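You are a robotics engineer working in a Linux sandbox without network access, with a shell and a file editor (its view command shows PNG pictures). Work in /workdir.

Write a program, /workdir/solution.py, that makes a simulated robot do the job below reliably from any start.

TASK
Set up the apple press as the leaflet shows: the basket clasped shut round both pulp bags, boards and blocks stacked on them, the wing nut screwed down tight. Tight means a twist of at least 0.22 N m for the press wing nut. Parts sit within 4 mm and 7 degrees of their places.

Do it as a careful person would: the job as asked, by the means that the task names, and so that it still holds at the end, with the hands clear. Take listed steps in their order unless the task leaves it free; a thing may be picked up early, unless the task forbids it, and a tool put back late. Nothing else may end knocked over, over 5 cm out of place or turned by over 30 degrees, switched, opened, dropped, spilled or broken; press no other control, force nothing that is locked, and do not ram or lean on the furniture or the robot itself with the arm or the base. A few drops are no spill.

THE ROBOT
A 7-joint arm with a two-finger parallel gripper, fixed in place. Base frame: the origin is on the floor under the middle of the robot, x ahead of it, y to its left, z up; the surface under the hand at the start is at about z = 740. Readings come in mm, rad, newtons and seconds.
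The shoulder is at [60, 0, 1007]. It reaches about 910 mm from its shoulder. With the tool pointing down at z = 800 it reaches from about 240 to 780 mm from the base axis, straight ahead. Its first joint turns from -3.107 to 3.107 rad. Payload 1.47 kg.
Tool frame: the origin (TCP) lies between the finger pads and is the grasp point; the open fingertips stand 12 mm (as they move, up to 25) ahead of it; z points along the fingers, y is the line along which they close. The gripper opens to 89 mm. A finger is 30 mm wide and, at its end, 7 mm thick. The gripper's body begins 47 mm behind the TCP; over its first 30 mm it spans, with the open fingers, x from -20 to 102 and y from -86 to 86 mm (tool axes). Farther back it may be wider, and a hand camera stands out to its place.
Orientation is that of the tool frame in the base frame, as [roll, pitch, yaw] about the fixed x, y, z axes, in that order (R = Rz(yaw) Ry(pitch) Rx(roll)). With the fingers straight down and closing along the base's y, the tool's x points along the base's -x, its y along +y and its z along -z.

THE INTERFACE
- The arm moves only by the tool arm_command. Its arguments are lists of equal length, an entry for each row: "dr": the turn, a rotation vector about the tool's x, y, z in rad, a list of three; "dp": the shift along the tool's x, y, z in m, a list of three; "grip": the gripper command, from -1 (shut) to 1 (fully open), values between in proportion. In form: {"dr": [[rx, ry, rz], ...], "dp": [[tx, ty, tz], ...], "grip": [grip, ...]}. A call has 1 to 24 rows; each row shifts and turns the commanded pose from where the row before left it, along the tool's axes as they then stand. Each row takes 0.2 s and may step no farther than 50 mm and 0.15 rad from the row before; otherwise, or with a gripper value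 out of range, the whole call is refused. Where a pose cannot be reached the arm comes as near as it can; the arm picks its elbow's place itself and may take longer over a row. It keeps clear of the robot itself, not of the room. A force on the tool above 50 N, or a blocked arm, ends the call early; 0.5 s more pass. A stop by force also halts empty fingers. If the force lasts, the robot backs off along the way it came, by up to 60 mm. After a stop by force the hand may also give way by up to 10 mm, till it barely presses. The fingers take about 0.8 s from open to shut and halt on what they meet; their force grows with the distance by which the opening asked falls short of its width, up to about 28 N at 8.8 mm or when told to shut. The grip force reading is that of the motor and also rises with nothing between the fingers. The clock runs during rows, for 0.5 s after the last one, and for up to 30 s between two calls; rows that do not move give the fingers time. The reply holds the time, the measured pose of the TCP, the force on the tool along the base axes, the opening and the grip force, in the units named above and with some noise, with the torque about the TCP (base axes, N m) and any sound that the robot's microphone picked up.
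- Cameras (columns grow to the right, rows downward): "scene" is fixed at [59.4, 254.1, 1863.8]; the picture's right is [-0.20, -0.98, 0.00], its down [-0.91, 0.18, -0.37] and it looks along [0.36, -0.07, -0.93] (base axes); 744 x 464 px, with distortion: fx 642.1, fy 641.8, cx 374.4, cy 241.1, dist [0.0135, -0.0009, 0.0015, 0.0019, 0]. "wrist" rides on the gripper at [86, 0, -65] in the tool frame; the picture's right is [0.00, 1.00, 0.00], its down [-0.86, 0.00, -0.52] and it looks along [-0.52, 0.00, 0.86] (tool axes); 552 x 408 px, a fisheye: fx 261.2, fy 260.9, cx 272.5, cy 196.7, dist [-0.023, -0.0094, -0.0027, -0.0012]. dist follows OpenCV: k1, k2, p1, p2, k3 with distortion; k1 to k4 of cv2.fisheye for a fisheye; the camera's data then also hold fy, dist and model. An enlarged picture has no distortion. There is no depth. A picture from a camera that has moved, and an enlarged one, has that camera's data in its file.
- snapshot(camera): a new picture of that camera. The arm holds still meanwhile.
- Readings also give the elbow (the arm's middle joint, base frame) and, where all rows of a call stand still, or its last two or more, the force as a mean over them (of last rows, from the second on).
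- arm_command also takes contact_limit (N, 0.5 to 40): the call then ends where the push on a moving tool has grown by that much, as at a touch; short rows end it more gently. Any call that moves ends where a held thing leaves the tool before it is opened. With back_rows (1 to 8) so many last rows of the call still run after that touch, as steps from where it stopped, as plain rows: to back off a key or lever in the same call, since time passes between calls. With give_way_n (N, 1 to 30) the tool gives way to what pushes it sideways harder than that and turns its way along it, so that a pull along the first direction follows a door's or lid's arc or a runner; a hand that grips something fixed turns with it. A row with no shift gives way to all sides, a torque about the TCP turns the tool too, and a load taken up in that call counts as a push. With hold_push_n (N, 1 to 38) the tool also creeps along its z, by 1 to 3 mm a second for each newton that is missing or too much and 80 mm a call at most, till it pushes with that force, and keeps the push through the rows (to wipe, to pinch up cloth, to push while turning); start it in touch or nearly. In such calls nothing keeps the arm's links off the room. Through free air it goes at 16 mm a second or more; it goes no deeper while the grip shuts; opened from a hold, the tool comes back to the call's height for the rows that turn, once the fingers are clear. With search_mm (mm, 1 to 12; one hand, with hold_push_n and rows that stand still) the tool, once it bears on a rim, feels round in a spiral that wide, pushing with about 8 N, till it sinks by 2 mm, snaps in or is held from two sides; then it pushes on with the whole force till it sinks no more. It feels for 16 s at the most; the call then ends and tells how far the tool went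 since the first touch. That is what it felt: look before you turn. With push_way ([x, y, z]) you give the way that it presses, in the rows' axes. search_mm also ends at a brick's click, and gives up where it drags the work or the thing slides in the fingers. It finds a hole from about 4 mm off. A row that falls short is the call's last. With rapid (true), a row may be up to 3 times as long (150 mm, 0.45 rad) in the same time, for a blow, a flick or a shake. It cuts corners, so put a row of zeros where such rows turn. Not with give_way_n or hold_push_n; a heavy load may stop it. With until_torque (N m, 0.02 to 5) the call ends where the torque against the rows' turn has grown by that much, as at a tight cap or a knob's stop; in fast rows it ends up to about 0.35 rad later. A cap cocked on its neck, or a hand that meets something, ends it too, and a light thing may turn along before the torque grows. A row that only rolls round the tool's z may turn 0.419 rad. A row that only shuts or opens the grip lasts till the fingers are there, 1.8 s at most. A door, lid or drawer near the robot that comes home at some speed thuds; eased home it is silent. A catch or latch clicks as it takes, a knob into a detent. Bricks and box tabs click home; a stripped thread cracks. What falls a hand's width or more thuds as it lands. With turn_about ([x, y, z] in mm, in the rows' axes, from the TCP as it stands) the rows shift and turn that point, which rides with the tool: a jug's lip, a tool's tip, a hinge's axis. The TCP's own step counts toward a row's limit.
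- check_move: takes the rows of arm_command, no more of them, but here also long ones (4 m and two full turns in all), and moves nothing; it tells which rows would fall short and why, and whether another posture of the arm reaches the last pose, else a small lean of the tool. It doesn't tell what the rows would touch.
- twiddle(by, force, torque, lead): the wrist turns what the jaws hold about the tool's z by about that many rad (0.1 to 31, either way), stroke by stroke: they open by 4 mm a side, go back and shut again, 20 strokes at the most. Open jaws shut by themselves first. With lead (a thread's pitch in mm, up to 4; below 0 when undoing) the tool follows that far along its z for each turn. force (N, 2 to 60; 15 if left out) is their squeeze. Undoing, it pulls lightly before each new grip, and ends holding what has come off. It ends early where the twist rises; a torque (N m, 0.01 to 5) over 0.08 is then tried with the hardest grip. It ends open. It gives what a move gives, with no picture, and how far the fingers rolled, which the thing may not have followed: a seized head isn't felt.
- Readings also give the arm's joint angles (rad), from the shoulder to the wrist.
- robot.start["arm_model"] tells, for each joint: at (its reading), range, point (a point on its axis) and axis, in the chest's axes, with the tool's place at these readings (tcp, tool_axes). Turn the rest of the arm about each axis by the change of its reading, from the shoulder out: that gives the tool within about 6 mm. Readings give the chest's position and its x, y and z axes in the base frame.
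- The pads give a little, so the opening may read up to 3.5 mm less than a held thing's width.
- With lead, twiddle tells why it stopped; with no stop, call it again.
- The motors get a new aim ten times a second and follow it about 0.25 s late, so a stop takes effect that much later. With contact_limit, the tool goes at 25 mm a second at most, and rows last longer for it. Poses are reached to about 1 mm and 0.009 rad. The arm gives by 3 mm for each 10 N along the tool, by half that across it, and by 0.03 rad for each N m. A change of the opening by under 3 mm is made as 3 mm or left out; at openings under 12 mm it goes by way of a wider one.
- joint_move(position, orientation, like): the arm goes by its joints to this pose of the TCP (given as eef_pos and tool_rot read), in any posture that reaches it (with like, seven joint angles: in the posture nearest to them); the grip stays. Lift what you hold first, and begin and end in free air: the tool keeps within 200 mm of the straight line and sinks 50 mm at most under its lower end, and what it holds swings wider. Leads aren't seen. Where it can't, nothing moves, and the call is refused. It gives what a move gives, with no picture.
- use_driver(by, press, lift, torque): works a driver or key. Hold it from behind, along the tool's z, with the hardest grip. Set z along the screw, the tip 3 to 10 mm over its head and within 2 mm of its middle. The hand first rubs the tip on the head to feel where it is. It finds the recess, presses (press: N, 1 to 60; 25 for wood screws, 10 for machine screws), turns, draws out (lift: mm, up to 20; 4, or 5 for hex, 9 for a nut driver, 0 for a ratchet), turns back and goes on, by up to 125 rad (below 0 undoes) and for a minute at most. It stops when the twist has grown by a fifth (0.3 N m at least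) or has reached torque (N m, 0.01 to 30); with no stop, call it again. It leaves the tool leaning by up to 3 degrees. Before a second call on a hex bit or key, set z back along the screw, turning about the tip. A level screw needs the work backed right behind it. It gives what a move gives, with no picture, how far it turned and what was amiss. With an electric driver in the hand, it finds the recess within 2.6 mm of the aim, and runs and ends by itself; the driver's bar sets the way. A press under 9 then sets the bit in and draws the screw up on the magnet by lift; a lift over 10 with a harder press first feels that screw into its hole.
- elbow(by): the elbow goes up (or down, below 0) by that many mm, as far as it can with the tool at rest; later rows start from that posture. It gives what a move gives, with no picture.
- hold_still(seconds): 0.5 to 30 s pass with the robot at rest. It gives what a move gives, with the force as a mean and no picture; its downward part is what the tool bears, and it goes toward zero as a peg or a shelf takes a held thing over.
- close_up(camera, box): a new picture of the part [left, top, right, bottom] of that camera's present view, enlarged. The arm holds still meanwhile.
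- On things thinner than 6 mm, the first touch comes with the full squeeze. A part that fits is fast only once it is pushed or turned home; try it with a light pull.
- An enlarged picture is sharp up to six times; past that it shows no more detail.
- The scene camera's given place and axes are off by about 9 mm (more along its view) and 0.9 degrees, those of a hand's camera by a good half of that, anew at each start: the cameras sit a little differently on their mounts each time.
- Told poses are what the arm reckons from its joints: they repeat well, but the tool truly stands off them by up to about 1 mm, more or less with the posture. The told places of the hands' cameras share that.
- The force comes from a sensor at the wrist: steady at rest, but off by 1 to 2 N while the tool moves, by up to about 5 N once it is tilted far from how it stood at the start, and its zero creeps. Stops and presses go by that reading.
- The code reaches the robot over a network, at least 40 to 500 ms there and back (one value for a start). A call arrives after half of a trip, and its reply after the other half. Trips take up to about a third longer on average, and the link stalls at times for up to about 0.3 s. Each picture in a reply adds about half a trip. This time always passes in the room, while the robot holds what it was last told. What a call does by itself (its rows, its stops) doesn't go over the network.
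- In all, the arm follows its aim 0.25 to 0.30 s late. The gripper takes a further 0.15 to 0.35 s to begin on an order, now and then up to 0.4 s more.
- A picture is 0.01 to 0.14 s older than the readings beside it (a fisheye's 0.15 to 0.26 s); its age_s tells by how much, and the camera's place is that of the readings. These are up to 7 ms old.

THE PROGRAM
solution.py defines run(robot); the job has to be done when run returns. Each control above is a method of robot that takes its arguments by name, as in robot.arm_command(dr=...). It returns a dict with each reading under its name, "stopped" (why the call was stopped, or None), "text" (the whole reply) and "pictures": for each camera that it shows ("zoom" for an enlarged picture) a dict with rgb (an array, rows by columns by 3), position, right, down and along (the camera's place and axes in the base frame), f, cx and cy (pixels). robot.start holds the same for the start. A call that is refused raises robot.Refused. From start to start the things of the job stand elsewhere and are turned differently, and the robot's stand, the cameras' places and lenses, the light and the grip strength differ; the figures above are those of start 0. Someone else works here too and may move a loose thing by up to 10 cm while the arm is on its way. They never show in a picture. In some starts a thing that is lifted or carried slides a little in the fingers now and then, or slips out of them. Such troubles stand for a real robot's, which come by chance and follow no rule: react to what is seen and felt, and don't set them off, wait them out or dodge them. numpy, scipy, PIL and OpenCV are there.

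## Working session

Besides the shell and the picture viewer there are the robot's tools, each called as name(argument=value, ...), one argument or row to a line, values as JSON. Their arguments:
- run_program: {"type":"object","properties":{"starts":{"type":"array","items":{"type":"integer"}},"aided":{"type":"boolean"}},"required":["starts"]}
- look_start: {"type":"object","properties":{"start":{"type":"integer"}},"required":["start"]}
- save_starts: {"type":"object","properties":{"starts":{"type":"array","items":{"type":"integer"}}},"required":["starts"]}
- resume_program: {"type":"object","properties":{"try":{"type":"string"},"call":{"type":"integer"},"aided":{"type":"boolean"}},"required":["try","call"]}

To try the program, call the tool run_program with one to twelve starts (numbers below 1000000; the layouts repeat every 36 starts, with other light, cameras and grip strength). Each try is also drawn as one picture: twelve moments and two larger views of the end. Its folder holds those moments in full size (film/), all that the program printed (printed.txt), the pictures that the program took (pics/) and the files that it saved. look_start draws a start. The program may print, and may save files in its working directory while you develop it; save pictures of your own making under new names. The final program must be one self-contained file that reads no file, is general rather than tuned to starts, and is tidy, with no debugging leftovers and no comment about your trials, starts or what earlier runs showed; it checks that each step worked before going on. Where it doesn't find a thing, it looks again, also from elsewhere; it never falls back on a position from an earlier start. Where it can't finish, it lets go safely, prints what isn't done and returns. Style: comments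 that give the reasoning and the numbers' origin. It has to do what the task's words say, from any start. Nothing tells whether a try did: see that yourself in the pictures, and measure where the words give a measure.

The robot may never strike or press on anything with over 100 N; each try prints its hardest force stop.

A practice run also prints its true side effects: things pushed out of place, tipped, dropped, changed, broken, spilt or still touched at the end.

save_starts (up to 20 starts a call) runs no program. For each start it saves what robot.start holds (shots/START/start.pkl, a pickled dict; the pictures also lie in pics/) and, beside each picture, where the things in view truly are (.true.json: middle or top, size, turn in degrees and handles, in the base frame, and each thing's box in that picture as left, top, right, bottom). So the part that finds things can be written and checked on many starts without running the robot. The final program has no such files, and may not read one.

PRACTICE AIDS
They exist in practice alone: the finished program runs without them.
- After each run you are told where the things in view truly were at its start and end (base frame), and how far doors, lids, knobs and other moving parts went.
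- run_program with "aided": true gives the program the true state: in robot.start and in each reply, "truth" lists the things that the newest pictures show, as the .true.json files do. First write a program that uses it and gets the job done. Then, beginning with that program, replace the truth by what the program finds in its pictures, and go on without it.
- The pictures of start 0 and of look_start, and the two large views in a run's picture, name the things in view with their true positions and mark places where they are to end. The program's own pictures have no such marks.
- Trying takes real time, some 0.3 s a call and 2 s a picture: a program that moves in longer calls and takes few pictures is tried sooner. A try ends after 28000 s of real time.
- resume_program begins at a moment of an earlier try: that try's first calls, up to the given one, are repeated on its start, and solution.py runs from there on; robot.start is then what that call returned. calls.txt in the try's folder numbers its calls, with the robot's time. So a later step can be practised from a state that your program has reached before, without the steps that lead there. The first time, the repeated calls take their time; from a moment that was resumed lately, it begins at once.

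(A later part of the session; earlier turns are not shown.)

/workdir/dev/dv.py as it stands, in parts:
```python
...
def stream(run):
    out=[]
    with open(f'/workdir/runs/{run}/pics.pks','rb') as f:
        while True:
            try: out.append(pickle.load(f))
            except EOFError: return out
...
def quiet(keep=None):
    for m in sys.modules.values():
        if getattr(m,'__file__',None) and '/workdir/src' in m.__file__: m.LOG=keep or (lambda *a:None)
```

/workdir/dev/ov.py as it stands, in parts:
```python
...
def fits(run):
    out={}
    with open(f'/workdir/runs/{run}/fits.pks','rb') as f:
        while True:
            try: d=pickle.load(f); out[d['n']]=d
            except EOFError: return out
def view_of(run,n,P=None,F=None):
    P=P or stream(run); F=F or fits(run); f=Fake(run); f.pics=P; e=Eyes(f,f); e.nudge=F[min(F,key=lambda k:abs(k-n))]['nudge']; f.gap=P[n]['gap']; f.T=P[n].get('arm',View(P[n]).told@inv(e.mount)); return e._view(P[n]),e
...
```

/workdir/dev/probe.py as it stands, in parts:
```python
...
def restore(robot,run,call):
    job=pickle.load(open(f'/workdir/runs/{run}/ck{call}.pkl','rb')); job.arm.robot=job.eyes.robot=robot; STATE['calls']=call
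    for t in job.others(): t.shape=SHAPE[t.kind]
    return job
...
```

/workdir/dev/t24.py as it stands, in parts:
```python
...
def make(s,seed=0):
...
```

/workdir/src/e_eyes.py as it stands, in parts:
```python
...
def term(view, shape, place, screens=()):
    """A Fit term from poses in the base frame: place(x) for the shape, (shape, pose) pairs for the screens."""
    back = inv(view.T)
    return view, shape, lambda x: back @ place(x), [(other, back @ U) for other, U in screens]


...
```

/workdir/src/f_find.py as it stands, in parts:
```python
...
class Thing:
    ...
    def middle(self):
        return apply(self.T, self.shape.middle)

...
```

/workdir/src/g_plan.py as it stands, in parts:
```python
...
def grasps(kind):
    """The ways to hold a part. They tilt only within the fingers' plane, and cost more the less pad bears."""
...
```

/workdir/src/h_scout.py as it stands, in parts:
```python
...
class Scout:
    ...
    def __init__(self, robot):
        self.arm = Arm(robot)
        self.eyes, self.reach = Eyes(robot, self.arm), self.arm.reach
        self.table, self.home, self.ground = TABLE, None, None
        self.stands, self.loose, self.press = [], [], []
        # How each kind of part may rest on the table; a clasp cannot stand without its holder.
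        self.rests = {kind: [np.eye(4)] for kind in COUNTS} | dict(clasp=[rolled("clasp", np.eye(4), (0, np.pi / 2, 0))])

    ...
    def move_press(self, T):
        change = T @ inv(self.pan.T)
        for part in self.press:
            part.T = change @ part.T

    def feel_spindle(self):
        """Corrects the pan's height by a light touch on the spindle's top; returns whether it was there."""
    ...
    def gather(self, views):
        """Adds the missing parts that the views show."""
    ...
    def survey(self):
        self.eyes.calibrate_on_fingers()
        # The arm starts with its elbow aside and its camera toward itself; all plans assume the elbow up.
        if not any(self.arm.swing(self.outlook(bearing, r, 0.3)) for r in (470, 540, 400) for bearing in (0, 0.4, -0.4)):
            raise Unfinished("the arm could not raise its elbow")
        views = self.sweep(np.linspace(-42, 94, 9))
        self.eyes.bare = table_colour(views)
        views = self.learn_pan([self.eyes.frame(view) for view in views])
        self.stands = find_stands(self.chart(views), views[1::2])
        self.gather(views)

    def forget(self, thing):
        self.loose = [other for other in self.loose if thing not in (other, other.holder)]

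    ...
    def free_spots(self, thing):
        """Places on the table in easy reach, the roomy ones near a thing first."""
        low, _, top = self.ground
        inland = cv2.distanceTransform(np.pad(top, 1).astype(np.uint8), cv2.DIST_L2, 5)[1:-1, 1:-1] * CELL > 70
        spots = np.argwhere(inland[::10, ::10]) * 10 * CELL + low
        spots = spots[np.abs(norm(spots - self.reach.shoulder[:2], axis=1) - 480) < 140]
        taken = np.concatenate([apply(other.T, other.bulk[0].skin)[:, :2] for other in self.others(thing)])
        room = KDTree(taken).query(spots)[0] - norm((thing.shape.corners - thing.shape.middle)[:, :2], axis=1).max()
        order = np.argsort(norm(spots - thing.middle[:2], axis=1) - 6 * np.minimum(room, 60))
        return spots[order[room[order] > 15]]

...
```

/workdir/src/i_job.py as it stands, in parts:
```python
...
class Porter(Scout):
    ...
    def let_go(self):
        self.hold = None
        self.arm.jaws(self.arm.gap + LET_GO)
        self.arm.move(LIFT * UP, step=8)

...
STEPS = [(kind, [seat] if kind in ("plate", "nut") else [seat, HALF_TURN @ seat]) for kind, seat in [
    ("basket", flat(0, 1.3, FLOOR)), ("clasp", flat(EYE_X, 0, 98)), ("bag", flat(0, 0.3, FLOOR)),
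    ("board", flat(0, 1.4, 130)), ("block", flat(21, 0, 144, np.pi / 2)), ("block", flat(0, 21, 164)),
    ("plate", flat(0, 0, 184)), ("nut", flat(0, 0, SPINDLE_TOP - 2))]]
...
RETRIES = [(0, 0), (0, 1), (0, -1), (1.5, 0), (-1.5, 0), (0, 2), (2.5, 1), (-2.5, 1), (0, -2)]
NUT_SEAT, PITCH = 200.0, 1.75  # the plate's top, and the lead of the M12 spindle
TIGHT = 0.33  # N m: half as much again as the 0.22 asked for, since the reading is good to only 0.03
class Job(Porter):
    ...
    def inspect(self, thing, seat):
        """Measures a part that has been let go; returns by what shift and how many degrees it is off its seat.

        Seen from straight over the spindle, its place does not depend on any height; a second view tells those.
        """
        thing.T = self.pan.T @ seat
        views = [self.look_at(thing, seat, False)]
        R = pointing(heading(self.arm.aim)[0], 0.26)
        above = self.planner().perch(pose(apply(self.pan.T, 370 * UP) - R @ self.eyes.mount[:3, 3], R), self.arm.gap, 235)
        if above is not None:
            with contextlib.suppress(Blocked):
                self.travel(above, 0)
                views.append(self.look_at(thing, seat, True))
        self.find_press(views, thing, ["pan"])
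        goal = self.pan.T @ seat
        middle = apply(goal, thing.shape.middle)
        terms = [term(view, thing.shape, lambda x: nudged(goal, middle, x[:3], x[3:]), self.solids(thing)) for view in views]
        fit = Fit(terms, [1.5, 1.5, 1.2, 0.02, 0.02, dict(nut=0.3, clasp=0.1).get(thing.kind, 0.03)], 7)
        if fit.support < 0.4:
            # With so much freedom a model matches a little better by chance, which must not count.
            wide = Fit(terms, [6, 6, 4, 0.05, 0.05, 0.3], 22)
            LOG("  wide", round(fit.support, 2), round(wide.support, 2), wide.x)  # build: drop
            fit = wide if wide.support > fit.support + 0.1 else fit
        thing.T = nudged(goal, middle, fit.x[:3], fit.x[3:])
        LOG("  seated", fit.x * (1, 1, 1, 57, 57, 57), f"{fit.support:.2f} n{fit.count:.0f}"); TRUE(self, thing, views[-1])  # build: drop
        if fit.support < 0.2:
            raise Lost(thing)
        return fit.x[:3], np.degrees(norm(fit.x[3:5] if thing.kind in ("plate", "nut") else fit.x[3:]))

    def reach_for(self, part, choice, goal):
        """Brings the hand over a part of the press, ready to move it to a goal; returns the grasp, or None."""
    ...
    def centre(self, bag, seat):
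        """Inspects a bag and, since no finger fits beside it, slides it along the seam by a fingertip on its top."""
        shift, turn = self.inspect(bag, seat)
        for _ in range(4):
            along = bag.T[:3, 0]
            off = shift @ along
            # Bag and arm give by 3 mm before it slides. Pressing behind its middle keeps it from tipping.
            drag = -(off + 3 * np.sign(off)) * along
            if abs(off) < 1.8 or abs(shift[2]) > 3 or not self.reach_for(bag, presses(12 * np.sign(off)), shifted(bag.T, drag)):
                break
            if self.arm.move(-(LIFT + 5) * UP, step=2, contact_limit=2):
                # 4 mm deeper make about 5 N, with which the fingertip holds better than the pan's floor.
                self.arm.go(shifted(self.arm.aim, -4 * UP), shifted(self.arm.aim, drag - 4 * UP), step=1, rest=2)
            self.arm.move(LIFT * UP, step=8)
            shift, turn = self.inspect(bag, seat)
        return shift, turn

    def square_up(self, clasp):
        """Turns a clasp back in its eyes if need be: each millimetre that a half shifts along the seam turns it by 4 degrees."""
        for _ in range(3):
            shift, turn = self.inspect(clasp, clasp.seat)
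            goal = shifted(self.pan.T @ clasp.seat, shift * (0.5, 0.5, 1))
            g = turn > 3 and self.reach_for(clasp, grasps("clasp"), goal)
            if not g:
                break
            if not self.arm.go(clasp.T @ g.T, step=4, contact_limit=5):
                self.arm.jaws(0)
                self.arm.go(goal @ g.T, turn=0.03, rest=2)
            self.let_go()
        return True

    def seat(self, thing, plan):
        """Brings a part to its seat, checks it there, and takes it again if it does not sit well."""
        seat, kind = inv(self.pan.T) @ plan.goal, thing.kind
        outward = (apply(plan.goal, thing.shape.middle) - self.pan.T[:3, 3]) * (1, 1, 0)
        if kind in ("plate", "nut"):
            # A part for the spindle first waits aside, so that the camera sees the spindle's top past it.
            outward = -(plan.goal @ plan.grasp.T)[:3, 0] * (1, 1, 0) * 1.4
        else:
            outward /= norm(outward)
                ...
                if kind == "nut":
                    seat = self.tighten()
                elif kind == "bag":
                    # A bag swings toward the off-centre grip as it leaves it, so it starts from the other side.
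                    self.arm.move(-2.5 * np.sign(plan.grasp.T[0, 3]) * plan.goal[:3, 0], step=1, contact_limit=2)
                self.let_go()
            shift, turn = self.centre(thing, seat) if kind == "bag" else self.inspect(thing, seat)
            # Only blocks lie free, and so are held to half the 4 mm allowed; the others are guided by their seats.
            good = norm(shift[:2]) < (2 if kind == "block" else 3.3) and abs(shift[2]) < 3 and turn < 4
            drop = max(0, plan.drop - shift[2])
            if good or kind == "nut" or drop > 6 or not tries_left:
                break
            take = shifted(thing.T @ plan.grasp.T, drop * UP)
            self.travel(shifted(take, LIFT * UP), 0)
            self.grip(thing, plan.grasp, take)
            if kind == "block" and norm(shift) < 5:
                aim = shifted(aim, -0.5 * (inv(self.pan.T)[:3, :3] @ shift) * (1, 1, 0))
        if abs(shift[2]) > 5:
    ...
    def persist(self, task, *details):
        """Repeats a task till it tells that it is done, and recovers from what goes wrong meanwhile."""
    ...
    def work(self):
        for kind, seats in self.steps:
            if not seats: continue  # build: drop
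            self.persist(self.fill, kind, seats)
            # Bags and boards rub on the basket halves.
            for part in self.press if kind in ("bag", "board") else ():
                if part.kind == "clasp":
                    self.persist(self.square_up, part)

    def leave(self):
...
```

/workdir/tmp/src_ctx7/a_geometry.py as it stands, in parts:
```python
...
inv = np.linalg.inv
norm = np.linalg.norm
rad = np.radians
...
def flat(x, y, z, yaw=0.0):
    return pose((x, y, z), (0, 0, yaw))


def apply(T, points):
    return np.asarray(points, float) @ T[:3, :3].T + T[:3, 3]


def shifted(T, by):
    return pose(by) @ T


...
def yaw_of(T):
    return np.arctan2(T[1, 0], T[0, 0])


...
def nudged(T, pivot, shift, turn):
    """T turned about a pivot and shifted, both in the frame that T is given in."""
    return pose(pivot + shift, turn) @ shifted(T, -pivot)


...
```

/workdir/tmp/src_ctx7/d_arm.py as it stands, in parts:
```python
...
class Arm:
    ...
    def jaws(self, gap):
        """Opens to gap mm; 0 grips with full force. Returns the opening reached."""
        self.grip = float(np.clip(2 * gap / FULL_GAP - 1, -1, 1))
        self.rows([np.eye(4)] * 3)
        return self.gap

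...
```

View /workdir/tmp/a.png

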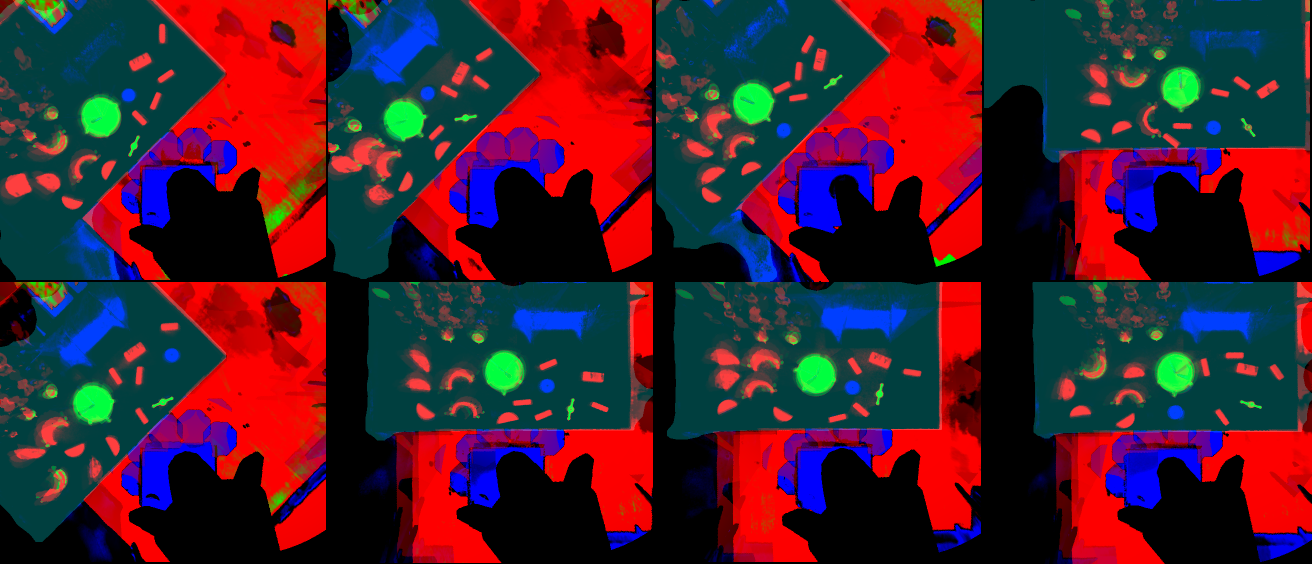

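```bash
cd /workdir/dev; OMP_NUM_THREADS=1 python ov.py 032_start5 1 101 102r 103; cat > t28.py <<'E'
from dv import *
import i_job,probe,ov,glob,re
from i_job import *
quiet(); np.set_printoptions(precision=1)
for run in sys.argv[2:]:
  P=stream(run); F=ov.fits(run); L=open(f'/workdir/runs/{run}/log.txt').read().split('\n')
  for i,l in enumerate(L):
    m=re.match(r'\s+#(\d+) err '+sys.argv[1]+r' (\[.*?\]) y\S+ lean \S+/(\d+)',l)
    if m and L[i-1].startswith('  seated'):
        n=int(m.group(1)); views=[ov.view_of(run,k,P,F)[0] for k in (n-1,n)]; th=F[n]['things']; kind,T=th[-1]; shape=SHAPE[kind]
        pan=[U for k,U in th if k=='pan'][0]; seats=[s for k,ss in STEPS if k==kind for s in ss]; goal=pan@min(seats,key=lambda s:norm(apply(pan@s,shape.middle)-apply(T,shape.middle))); mid=apply(goal,shape.middle)
        terms=[term(v,shape,lambda x:nudged(goal,mid,x[:3],x[3:]),[(SHAPE[k],U) for k,U in th[:-1]]) for v in views]; out=[]
        for sp in ([1.5,1.5,1.2,.02,.02,.03],[1.5,1.5,2,.06,.06,.03]):
            f=Fit(terms,sp,7); out.append(f"z{f.x[2]:.1f} lean {np.degrees(norm(f.x[3:5])):.1f} s{f.support:.2f}")
        print(run,n,'true lean',m.group(3),*out,sep=' | ')
E
OMP_NUM_THREADS=1 python t28.py board 032_start5 032_start1 032_start6 032_start7 031_start3 031_start4 030_start18
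```

```text
032_start5 | 95 | true lean | 0 | z0.6 lean 1.3 s0.67 | z0.6 lean 1.8 s0.67
032_start5 | 103 | true lean | 5 | z1.7 lean 1.7 s0.58 | z2.4 lean 4.9 s0.58
032_start1 | 84 | true lean | 0 | z0.5 lean 0.5 s0.83 | z0.7 lean 1.1 s0.83
032_start1 | 92 | true lean | 0 | z0.6 lean 2.4 s0.69 | z0.5 lean 1.6 s0.68
032_start6 | 78 | true lean | 0 | z0.2 lean 0.5 s0.73 | z0.1 lean 0.8 s0.73
032_start6 | 86 | true lean | 0 | z0.8 lean 1.3 s0.72 | z0.6 lean 0.1 s0.70
032_start7 | 78 | true lean | 0 | z0.5 lean 2.1 s0.77 | z0.5 lean 2.7 s0.78
032_start7 | 86 | true lean | 0 | z-0.3 lean 0.6 s0.76 | z-0.3 lean 0.8 s0.75
031_start3 | 78 | true lean | 0 | z-0.0 lean 0.5 s0.73 | z-0.0 lean 0.7 s0.73
031_start3 | 87 | true lean | 0 | z0.3 lean 0.8 s0.75 | z0.3 lean 1.0 s0.75
031_start4 | 75 | true lean | 0 | z0.7 lean 1.7 s0.75 | z0.7 lean 4.2 s0.78
031_start4 | 88 | true lean | 0 | z-0.1 lean 0.5 s0.71 | z-0.1 lean 0.5 s0.71
030_start18 | 107 | true lean | 0 | z0.1 lean 1.2 s0.52 | z0.1 lean 1.7 s0.51
030_start18 | 118 | true lean | 0 | z-0.2 lean 0.4 s0.57 | z-0.6 lean 1.2 s0.57
```

View /workdir/tmp/a.png

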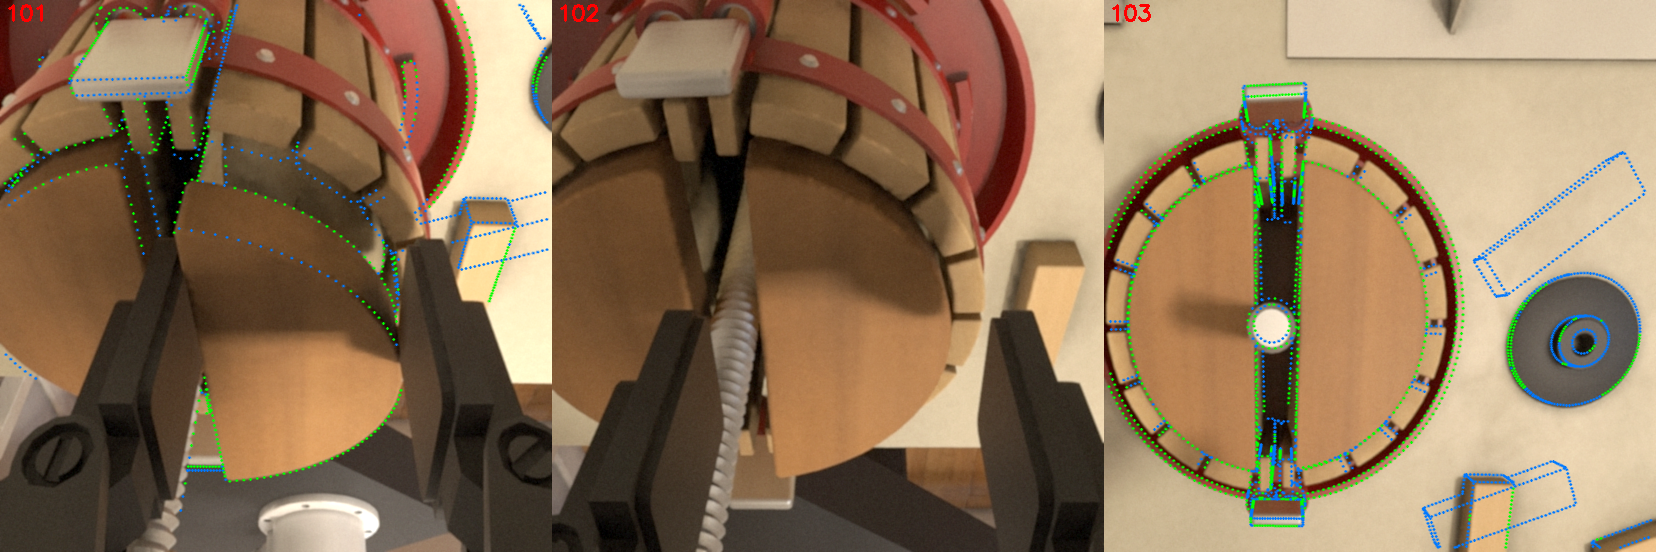

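```bash
cd /workdir; grep -n "== bag" -A48 runs/032_start6/log.txt | grep "==\|lowered\|seated\|#\|resting\|held\|nudge" | cut -c1-140 | sed -n 1,30p; cat dev/bags.py | head -30; cat dev/fin.py
```

```text
189:== bag cost 2.5 drop 23 [57.2  8. ] [132.5   8. ] [-28.3  29.4  97.4]
194-    #47 err bag [ 2.   0.5 -0.1] y0.0 lean 0.0/0
197-    #48 err bag [ 1.8  0.3 -0.1] y0.4 lean 0.0/0
201-  resting [-0.1 -0.6 -0.9] [ 0.1 -0.  -0.7] 0.47
202-    #49 err bag [1.9 0.4 0. ] y-0.5 lean 0.2/1
208-  held [ 0.1  0.1 -0.1  0.1  0.1  0. ] 0.80 n269
210-    #51 err bag [ 0.3  2.2 -0.1] y-0.7 lean 0.2/0 pan [ 0.8  0.1 -0.6] y-0.4 lean 0.0/0
212-  held [ 0.1 -0.1 -0.   0.  -0.1  0.1] 0.76 n267
214-    #52 err bag [ 0.3  1.7 -0.5] y-0.8 lean 0.3/0 pan [ 0.9  0.5 -0.4] y-0.5 lean 0.0/0
219-  lowered [ 0.1  0.4 -0.9] drop 22.7 False
225-  seated [ 4.1 -0.8 -0.1 -0.1 -1.1  0.4] 0.60 n481
226-    #54 err bag [ 2.3  1.2 -0. ] y0.1 lean 1.1/0 pan [0.9 0.4 0.1] y-0.3 lean 0.0/0
227-  nudge bag [-4.4  4.7 -0.1] [133.1  31.2] 0
235-  seated [ 1.6  2.9  0.5  0.3 -0.7  0.4] 0.60 n394
236-    #56 err bag [1.9 1.  0.5] y0.0 lean 0.8/0 pan [ 1.   0.5 -0. ] y-0.4 lean 0.0/0
238:== bag cost 2.5 drop 24 [126.9   8. ] [132.6   8. ] [28.3 29.4 97.4]
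244-    #57 err bag [-1.8  2.  -0.1] y-0.4 lean 0.0/0
247-    #58 err bag [-0.7  0.8 -0.1] y0.5 lean 0.0/0
251-  resting [ 0.3 -1.2 -1.4] [-0.3  0.   0.6] 0.53
252-    #59 err bag [-1.2  0.8 -0. ] y1.1 lean 0.0/0
257-  held [ 0.2 -0.1 -0.1 -0.   0.  -0. ] 0.79 n295
259-    #61 err bag [-1.3  0.5 -0.3] y0.5 lean 0.3/1 pan [1.1 0.3 0.2] y-0.3 lean 0.0/0
261-  held [-0.1  0.   0.1  0.   0.1  0.1] 0.69 n288
263-    #62 err bag [-1.7  0.6 -0.1] y0.4 lean 0.2/1 pan [0.9 0.1 0.1] y-0.3 lean 0.0/0
268-  lowered [ 0.4  0.6 -0.3] drop 23.7 False
274-  seated [ 2.6 -0.5  0.4  1.2 -0.8  0.4] 0.59 n471
275-    #64 err bag [ 0.6 -0.5  0.6] y-0.0 lean 1.4/0 pan [1.1 0.3 0.2] y-0.4 lean 0.0/0
276-  nudge bag [-3.5  3.8  0. ] [133.   32.3] 0
284-  seated [ 0.9  3.1  1.4  2.2 -1.7  0.3] 0.59 n417
285-    #66 err bag [1.9 0.2 1.4] y-0.0 lean 2.8/0 pan [1.  0.4 0.1] y-0.4 lean 0.0/0
from dv import *
import glob,re,os,ov
from tr import KIND
def bagdata(run):
    L=open(f'/workdir/runs/{run}/log.txt').read().split('\n'); P=None
    for i,l in enumerate(L):
        if l.startswith('== bag'):
            seg=[]
            for m in L[i+1:]:
                if m.startswith(('==','checkpoint')): break
                seg.append(m)
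            ns=[int(x) for m in seg for x in re.findall(r'#(\d+) err',m)]
            lo=[m for m in seg if 'lowered' in m]; se=[m for m in seg if 'seated' in m]
            if not(lo and se): continue
            P=P or stream(run); out=[]
            for n in ns[-2:]:
                tr=P[n]['truth']
                if not tr: break
                pan=[t for t in tr if t['name']=='press pan']
                if not pan: break
                pan=pan[0]; T=flat(*pan['centre'][:2],0,rad(pan['yaw']))@flat(0,9,0)
                out.append((T,[t for t in tr if t['name']=='apple pulp bag']))
            if len(out)<2: continue
            b0=max(out[0][1],key=lambda t:t['centre'][2]); b1=min(out[1][1],key=lambda t:norm(np.subtract(t['centre'],b0['centre'])[:2]))
            T=out[0][0]
            if apply(inv(T),b0['centre'])[1]<0: T=T@flat(0,0,0,np.pi)
            nums=[float(x) for x in re.findall(r'-?\d+\.?\d*',l)]
            e=np.array([float(x) for x in re.findall(r'-?\d+\.?\d*',lo[-1])][:3])
            f=lambda b:(apply(inv(T),b['centre'])[:2]-(0,30),round(np.degrees(wrap(rad(b['yaw'])-yaw_of(T)))),b['tilt'])
            print(run,'drop',nums[1],'tilt',nums[5],'g',nums[6:9],'camx',round(np.cos(rad(nums[4])-yaw_of(T))),'before',*f(b0),'landing err',(inv(T)[:3,:3]@e)[:2],'after',*f(b1))
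# final errors from the text that run_program prints (pasted on stdin)
import sys,re,numpy as np
def final(things):
    pan=[t for t in things if t[0]=='press pan'][0]; a=np.radians(pan[2]); R=np.array([[np.cos(a),-np.sin(a)],[np.sin(a),np.cos(a)]]); o=np.array(pan[1][:2])+R@(0,9); out=[]
    N={'basket half':[(0,31,89,0)],'steel clasp':[(72,0,123,0)],'apple pulp bag':[(0,30,86,0)],'half-moon board':[(0,30.5,137,0)],'press block':[(21,0,154,90),(0,21,174,0)],'thrust plate':[(0,0,192,None)],'press wing nut':[(0,0,212,None)]}
    for n,c,y in things:
        if n in N:
            p=np.r_[R.T@(np.array(c[:2])-o),c[2]-740]; d,w=min(((s*p[:2]-q[:2],p[2]-q[2]),q[3]) if 0 else (np.r_[s*p[:2]-q[:2],p[2]-q[2]].tolist(),q[3]) for q in N[n] for s in(1,-1)) if 0 else min(((np.r_[s*p[:2]-q[:2],p[2]-q[2]],q[3]) for q in N[n] for s in(1,-1)),key=lambda e:np.linalg.norm(e[0]))
            t=0 if w is None else (y-pan[2]-w+90)%180-90; out.append(f"{n.split()[-1]}({d[0]:.0f},{d[1]:.0f},{d[2]:.0f},{t:.0f}d)"+('!!' if np.linalg.norm(d)>4 or abs(t)>7 else ''))
    return ' '.join(out).replace('-0','0')
```

```bash
cd /workdir/dev; cat > bags2.py <<'E'
from dv import *
import glob,re,os,ov
np.set_printoptions(precision=1)
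for run in sys.argv[1:]:
    L=open(f'/workdir/runs/{run}/log.txt').read().split('\n'); P=stream(run); F=ov.fits(run); fl=lambda s:np.array([float(x) for x in re.findall(r'-?\d+\.?\d*',s)])
    for i,l in enumerate(L):
        if not l.startswith('== bag'): continue
        seg=[]
        for m in L[i+1:]:
            if m.startswith(('==','checkpoint')): break
            seg.append(m)
        k=[j for j,m in enumerate(seg) if 'lowered' in m]
        if not k: continue
        k=k[-1]; pre=[m for m in seg[:k] if ' err bag' in m][-1]; post=[m for m in seg[k:] if ' err bag' in m]
        def rel(m,true):
            n=int(fl(m)[0]); th=F[n]['things']; T=th[-1][1]; pan=[U for q,U in th if q=='pan'][0]
            if (inv(pan)@T)[0,0]<0: pan=pan@flat(0,0,0,np.pi)
            p=apply(inv(pan),apply(T,(0,30,44)))[:2]-(0,30); e=[fl(x) for x in re.findall(r'\[.*?\]',m)]
            return p-true*(inv(pan)[:3,:3]@(e[0]-e[1]))[:2],pan
        a,pan=rel(pre,1); nums=fl(l); land=(inv(pan)[:3,:3]@fl(seg[k])[:3])[:2]
        print(run[:3],run[9:],'gx%+.0f cam%+.0f t%.0f'%(nums[6],np.cos(rad(nums[4])-yaw_of(pan)),nums[5]),'hold err y %.1f'%(rel(pre,0)[0]-a)[1],'land y %.1f'%land[1],'| released y %.1f'%(.3-(rel(pre,0)[0]-a)[1]+land[1]),'| true',*[rel(m,1)[0] for m in post],'| last seen',rel(post[-1],0)[0])
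E
OMP_NUM_THREADS=1 python bags2.py 030_start8 030_start18 031_start3 031_start4 032_start1 032_start5 032_start6 032_start7
```

```text
030 8 gx-28 cam+1 t8 hold err y -0.3 land y -0.3 | released y 0.3 | true [-3.   0.1] [ 1.1 -0. ] | last seen [ 1.7 -0.8]
030 8 gx-30 cam+1 t22 hold err y -1.6 land y -0.7 | released y 1.2 | true [-0.9  1. ] | last seen [-0.8 -0.3]
030 18 gx-28 cam+1 t8 hold err y -2.0 land y -0.4 | released y 1.9 | true [-3.1  0.8] [1.6 3.4] | last seen [0.5 1.3]
030 18 gx+36 cam-1 t38 hold err y -0.7 land y 0.4 | released y 1.4 | true [-0.6 -1.6] | last seen [-0.1 -1.9]
031 3 gx+28 cam-1 t8 hold err y 0.5 land y -0.4 | released y -0.6 | true [ 3.4 -1.9] [ 0.3 -0.9] | last seen [ 0.5 -0.4]
031 3 gx+28 cam-1 t8 hold err y -1.4 land y 1.0 | released y 2.7 | true [3.5 1.1] [-0.4  1. ] | last seen [0.8 0.1]
031 4 gx-28 cam+1 t8 hold err y -1.0 land y -1.0 | released y 0.3 | true [-3.1 -2.2] [-0.1 -2. ] | last seen [-1.4 -3.1]
031 4 gx+28 cam-1 t8 hold err y -1.1 land y -0.2 | released y 1.2 | true [3.4 1.4] [-1.6  2. ] | last seen [-0.4  1.9]
032 1 gx-36 cam+1 t38 hold err y -1.1 land y -2.1 | released y -0.7 | true [-2.  -0.5] [ 1.5 -1.2] | last seen [-0.1 -2.4]
032 1 gx-25 cam+1 t0 hold err y -1.3 land y 0.2 | released y 1.8 | true [-2.8 -0.8] | last seen [-2.5 -1.1]
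032 5 gx+28 cam-1 t8 hold err y 0.2 land y -0.3 | released y -0.2 | true [3.  0.5] [-1.3  0.6] [ 2.2 -0.2] [-2.  -0.1] | last seen [-1.4 -1.2]
032 5 gx-28 cam+1 t8 hold err y -1.4 land y -0.6 | released y 1.1 | true [-3.4 -1.9] [ 1.6 -1.3] | last seen [ 0.4 -1.4]
032 6 gx-28 cam+1 t8 hold err y -0.4 land y -0.3 | released y 0.3 | true [-3.  -0.6] [ 1.3 -1.8] | last seen [ 1.  -2.8]
032 6 gx+28 cam-1 t8 hold err y -1.6 land y 0.7 | released y 2.6 | true [1.9 2.8] [-2.4  2.6] | last seen [-1.7  3.1]
032 7 gx+28 cam-1 t8 hold err y -1.4 land y 0.3 | released y 2.0 | true [3.  0.9] [0. 1.] | last seen [ 0.4 -0.7]
032 7 gx+28 cam-1 t8 hold err y -0.2 land y -0.9 | released y -0.4 | true [ 3.  -1.1] [-1. -2.] | last seen [-1.  -1.1]
```

```bash
cd /workdir; for r in 1 5 6 7; do grep -A1 "seated" runs/032_start$r/log.txt | grep -B1 "err clasp" | grep -v "^--" | paste - - | sed 's/ \+/ /g; s/pan.*//' | cut -c1-120; echo; done; grep -n "nudge clasp" -B3 -A12 runs/032_start1/log.txt | cut -c1-150
```

```text
 seated [-0.6 0.2 -0.2 -0.4 -0.4 -0.2] 0.59 n613	 #47 err clasp [-0.5 0.3 0.3] y-0.2 lean 0.6/0 
 seated [ 1.8 -0.4 2.6 -1.5 -0.1 0.6] 0.48 n899	 #54 err clasp [ 0.4 -1.1 1.8] y0.7 lean 1.5/0 
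 seated [-1.3 0.1 0.1 0.8 1.2 2.3] 0.56 n532	 #74 err clasp [-0.9 0.5 -0.4] y0.3 lean 1.4/0 
 seated [ 1.4 -0.3 -0.5 -1.6 -1.3 2.1] 0.57 n598	 #76 err clasp [-0. -0.1 -1.2] y0.1 lean 2.1/0 
 seated [-1. 0.5 -0. 1.4 1.4 1.6] 0.60 n664	 #94 err clasp [-0.6 0.5 -0.2] y-0.1 lean 2.0/0 
 seated [ 0.3 -0.3 -0. -0.2 -0.5 3.3] 0.43 n521	 #96 err clasp [-0.4 -0.4 -0.5] y2.4 lean 0.6/0 
 seated [-0.4 0.1 -0.8 -0.4 -0.4 -2.1] 0.55 n659	 #98 err clasp [-0.5 0.1 0.5] y1.0 lean 0.5/0 

 seated [-0.1 -0.4 1.3 1.4 -0.7 0.7] 0.40 n862	 #39 err clasp [1. 1. 1.6] y-0.0 lean 1.6/0 
 seated [ 1. 1.3 -0.9 -0.7 0.1 -0.7] 0.34 n547	 #46 err clasp [ 1.7 0.6 -0.3] y-0.4 lean 0.7/0 
 seated [ 0.7 0.4 -0.3 0.3 -1. 4.7] 0.52 n490	 #78 err clasp [ 1.3 -0.2 -0.5] y-0.1 lean 1.1/0 
 seated [ 0.3 -0.3 1.3 1.2 -1.3 -0.3] 0.45 n872	 #80 err clasp [1.4 0.9 1.5] y0.1 lean 1.8/0 
 seated [-0.3 -0.2 -0.2 -0.5 0.3 2.5] 0.56 n402	 #82 err clasp [1. 0.6 0.3] y-0.1 lean 0.5/0 
 seated [ 0.4 -0.5 -0.4 0.8 -0.5 -0.6] 0.53 n667	 #105 err clasp [ 1.2 0.7 -0.6] y-0.4 lean 1.0/0 
 seated [-0.4 -0.2 -0.2 -0.5 0.2 2.5] 0.57 n402	 #107 err clasp [1.3 0.7 0.3] y-0.1 lean 0.5/0 

 seated [-1.4 0.1 -0.3 -0.5 -0.2 -0.1] 0.53 n746	 #39 err clasp [ 0.7 -0.1 0.5] y-0.4 lean 0.5/0 
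 seated [-1.2 0.7 1.7 -0.9 -0.5 0.1] 0.46 n837	 #46 err clasp [ 0.8 -0.7 1.6] y-0.4 lean 1.1/0 
 seated [ 0.2 1.1 0.2 1.8 1.2 -1.3] 0.57 n790	 #68 err clasp [0.8 0.7 0. ] y0.4 lean 2.2/0 
 seated [ 0.9 -0.4 -1.1 0.8 0.8 0.4] 0.41 n414	 #70 err clasp [ 0.9 -0.8 -1.3] y-0.0 lean 1.1/0 
 seated [-0. 1.4 -0.2 0.9 0.6 -1.6] 0.56 n531	 #88 err clasp [0.3 0.8 0. ] y0.0 lean 1.1/0 
 seated [ 0.5 0.6 -0.1 -0.9 -1. -0.6] 0.52 n527	 #90 err clasp [0.3 0.1 0. ] y0.1 lean 1.3/0 

 seated [ 0.3 -1. 1.4 1. -0.2 0.3] 0.53 n845	 #39 err clasp [0.3 0.4 1.6] y0.4 lean 1.1/0 
 seated [ 0.5 -0.7 1.1 -1.2 -0.2 -0.4] 0.51 n849	 #46 err clasp [-0.3 -0. 0.9] y-0.4 lean 1.2/0 
 seated [-0.2 -0.2 0.2 1.3 -0.1 -0.6] 0.58 n571	 #68 err clasp [ 0.4 0.7 -0.2] y-0.6 lean 1.3/0 
 seated [-0.2 -1.4 -0.5 -1.7 -0.5 -0.7] 0.50 n415	 #70 err clasp [ 0.6 0.1 -1.1] y0.2 lean 1.8/0 
 seated [ 0.3 1.5 -0.1 1. -0.2 -0.9] 0.58 n508	 #88 err clasp [ 0.8 1.1 -0.2] y0.1 lean 1.0/0 
 seated [ 0.2 -0. -0.2 1.1 0.3 -1.6] 0.52 n545	 #90 err clasp [ 0.6 -0.4 -0.2] y-0.4 lean 1.1/0 

372-  press [395.3 538.  740. ] [ 0.1  0.3  0.5 -0. ] 0.69 n1216
373-  seated [ 0.3 -0.3 -0.  -0.2 -0.5  3.3] 0.43 n521
374-    #96 err clasp [-0.4 -0.4 -0.5] y2.4 lean 0.6/0 pan [-0.1  0.6 -0. ] y0.0 lean 0.0/0
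375:  nudge clasp [-0.4  0.2 -0. ] [138.4  -8.5] 20
376-    720.4 [ 440.9  489.9 1025. ] F [-1.2 -0.9  0.6] T [ 10. -22.  -7.] gap 33.9 q3,7 [ 1.  -1.3]  
377-    724.5 [341.1 590.6 932.4] F [ 0.3  0.8 -0. ] T [-9.  1. -2.] gap 33.9 q3,7 [ 0.7 -1. ]  
378-    727.1 [341.2 590.8 902.4] F [0.3 0.7 0.2] T [-12.   3.  -3.] gap 33.9 q3,7 [ 0.7 -1. ]  
379-    729.1 [341.2 590.9 902.6] F [0.4 0.8 0.2] T [-12.   1.  -2.] gap 20.0 q3,7 [ 0.7 -1. ]  
380-    730.6 [341.6 590.7 902.7] F [0.2 0.8 0.3] T [-12.   3.  -2.] gap 20.0 q3,7 [ 0.7 -0.9]  
381-    732.4 [341.6 590.7 902.6] F [0.3 0.8 0.2] T [-12.   3.  -2.] gap 26.1 q3,7 [ 0.7 -0.9]  
382-    734.1 [341.6 590.8 932.6] F [0.3 0.9 0.1] T [-13.   2.  -2.] gap 26.1 q3,7 [ 0.7 -0.9]  
383-    738.7 [ 441.   490.4 1024.4] F [-1.3 -0.7  0.8] T [  4. -19.  -4.] gap 26.1 q3,7 [ 1.  -1.3]  
384-  press [395.8 537.2 741.8] [ 0.6 -0.8  2.4  0. ] 0.61 n2005
385-  seated [-0.4  0.1 -0.8 -0.4 -0.4 -2.1] 0.55 n659
386-    #98 err clasp [-0.5  0.1  0.5] y1.0 lean 0.5/0 pan [ 0.5 -0.2  1.8] y0.1 lean 0.0/0
387-checkpoint 285
```

```bash
cd /workdir; python - <<'E'
p='src/i_job.py'; s=open(p).read()
s=s.replace('''            # Bag and arm give by 3 mm before it slides. Pressing behind its middle keeps it from tipping.
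            drag = -(off + 3 * np.sign(off)) * along
''','''            # Bag and arm give by 1.8 mm before it slides. Pressing behind its middle keeps it from tipping.
            drag = -(off + 1.8 * np.sign(off)) * along
''')
a=s.index('    def square_up('); b=s.index('    def seat(self')
s=s[:a]+'''    def review(self, part):
        """Measures a basket half or a clasp again, and turns a clasp back in its eyes if need be.

        Each millimetre that a half has shifted along the seam turns the clasps by 4 degrees.
        """
        for _ in range(3):
            shift = self.inspect(part, part.seat)[0]
            goal = shifted(self.pan.T @ part.seat, shift * (0.5, 0.5, 1))
            askew = part.kind == "clasp" and abs(yaw_of(inv(goal) @ part.T)) > rad(3.5)
            g = askew and self.reach_for(part, grasps("clasp"), goal)
            if not g:
                break
            if not self.arm.go(part.T @ g.T, step=4, contact_limit=5):
                self.arm.jaws(0)
                self.arm.go(goal @ g.T, turn=0.03, rest=2)
            self.let_go()
        return True

'''+s[b:]
s=s.replace('''            # Bags and boards rub on the basket halves.
            for part in self.press if kind in ("bag", "board") else ():
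                if part.kind == "clasp":
                    self.persist(self.square_up, part)
''','''            for part in self.press:
                if part.kind in DISTURBED.get(kind, ()):
                    self.persist(self.review, part)
''')
s=s.replace('''NUT_SEAT, PITCH =''','''# What is checked again after bags and boards, which rub on the basket halves.
DISTURBED = dict(bag=("basket", "clasp"), board=("clasp",))
NUT_SEAT, PITCH =''')
s=s.replace('''        fit = Fit(terms, [1.5, 1.5, 1.2, 0.02, 0.02, dict(''','''        fit = Fit(terms, [1.5, 1.5, 1.5, 0.025, 0.025, dict(''')
s=s.replace('''            good = norm(shift[:2]) < (2 if kind == "block" else 3.3) and abs(shift[2]) < 3 and turn < 4
''','''            # A board that has caught on a rim with one corner is only 2 mm too high in its middle.
            good = (norm(shift[:2]) < (2 if kind == "block" else 3.3) and -3 < shift[2] < (1.3 if kind == "board" else 3)
                    and turn < 4.5)
''')
open(p,'w').write(s)

p='src/h_scout.py'; s=open(p).read()
s=s.replace('''        self.table, self.home, self.ground = TABLE, None, None
''','''        self.table, self.home, self.ground, self.field = TABLE, None, None, None
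''')
s=s.replace('''        self.gather(views)

    def forget(''','''        self.gather(views)
        self.field = np.array([thing.middle[:2] for thing in self.loose + self.press], np.float32)

    def forget(''')
s=s.replace('''        order = np.argsort(norm(spots - thing.middle[:2], axis=1) - 6 * np.minimum(room, 60))
''','''        # A wall can look like more table, so it is safest to stay where the parts lay at first.
        beyond = np.array([max(0, -cv2.pointPolygonTest(cv2.convexHull(self.field), spot, True)) for spot in spots.tolist()])
        order = np.argsort(norm(spots - thing.middle[:2], axis=1) - 6 * np.minimum(room, 60) + 10 * beyond)
''')
open(p,'w').write(s)
E
cd dev; cat > t29.py <<'E'
from t24 import *
job=make(8); job.field=np.array([t.middle[:2] for t in job.loose+job.press],np.float32); job.ground=probe.restore(None,'032_start7',int(sys.argv[1])).ground
job.loose=[t for t in job.loose if t.kind!='basket']
for t in job.loose:
    if t.kind in('bag','block'): print(t.kind,t.middle,job.free_spots(t)[::6][:4].round().tolist())
E
OMP_NUM_THREADS=1 python t29.py $(ls ../runs/032_start7 | grep ck | sed 's/ck//;s/.pkl//' | sort -n | head -1)
```

```text
bag [424.9 658.6 785.2] [[533.0, 380.0], [583.0, 305.0], [408.0, 380.0], [458.0, 405.0]]
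bag [562.2 589.6 785.2] [[533.0, 380.0], [508.0, 380.0], [458.0, 380.0], [583.0, 280.0]]
block [508.  -43.  749.5] [[408.0, 30.0], [558.0, -195.0], [383.0, -220.0], [383.0, -195.0]]
block [ 495.  -285.   749.5] [[558.0, -195.0], [458.0, -245.0], [558.0, -170.0], [383.0, -245.0]]
block [ 609.  -108.   749.5] [[583.0, -170.0], [558.0, -145.0], [583.0, -220.0], [558.0, 330.0]]
block [ 470.  -138.   749.5] [[483.0, -145.0], [383.0, -195.0], [508.0, -170.0], [408.0, -170.0]]
```

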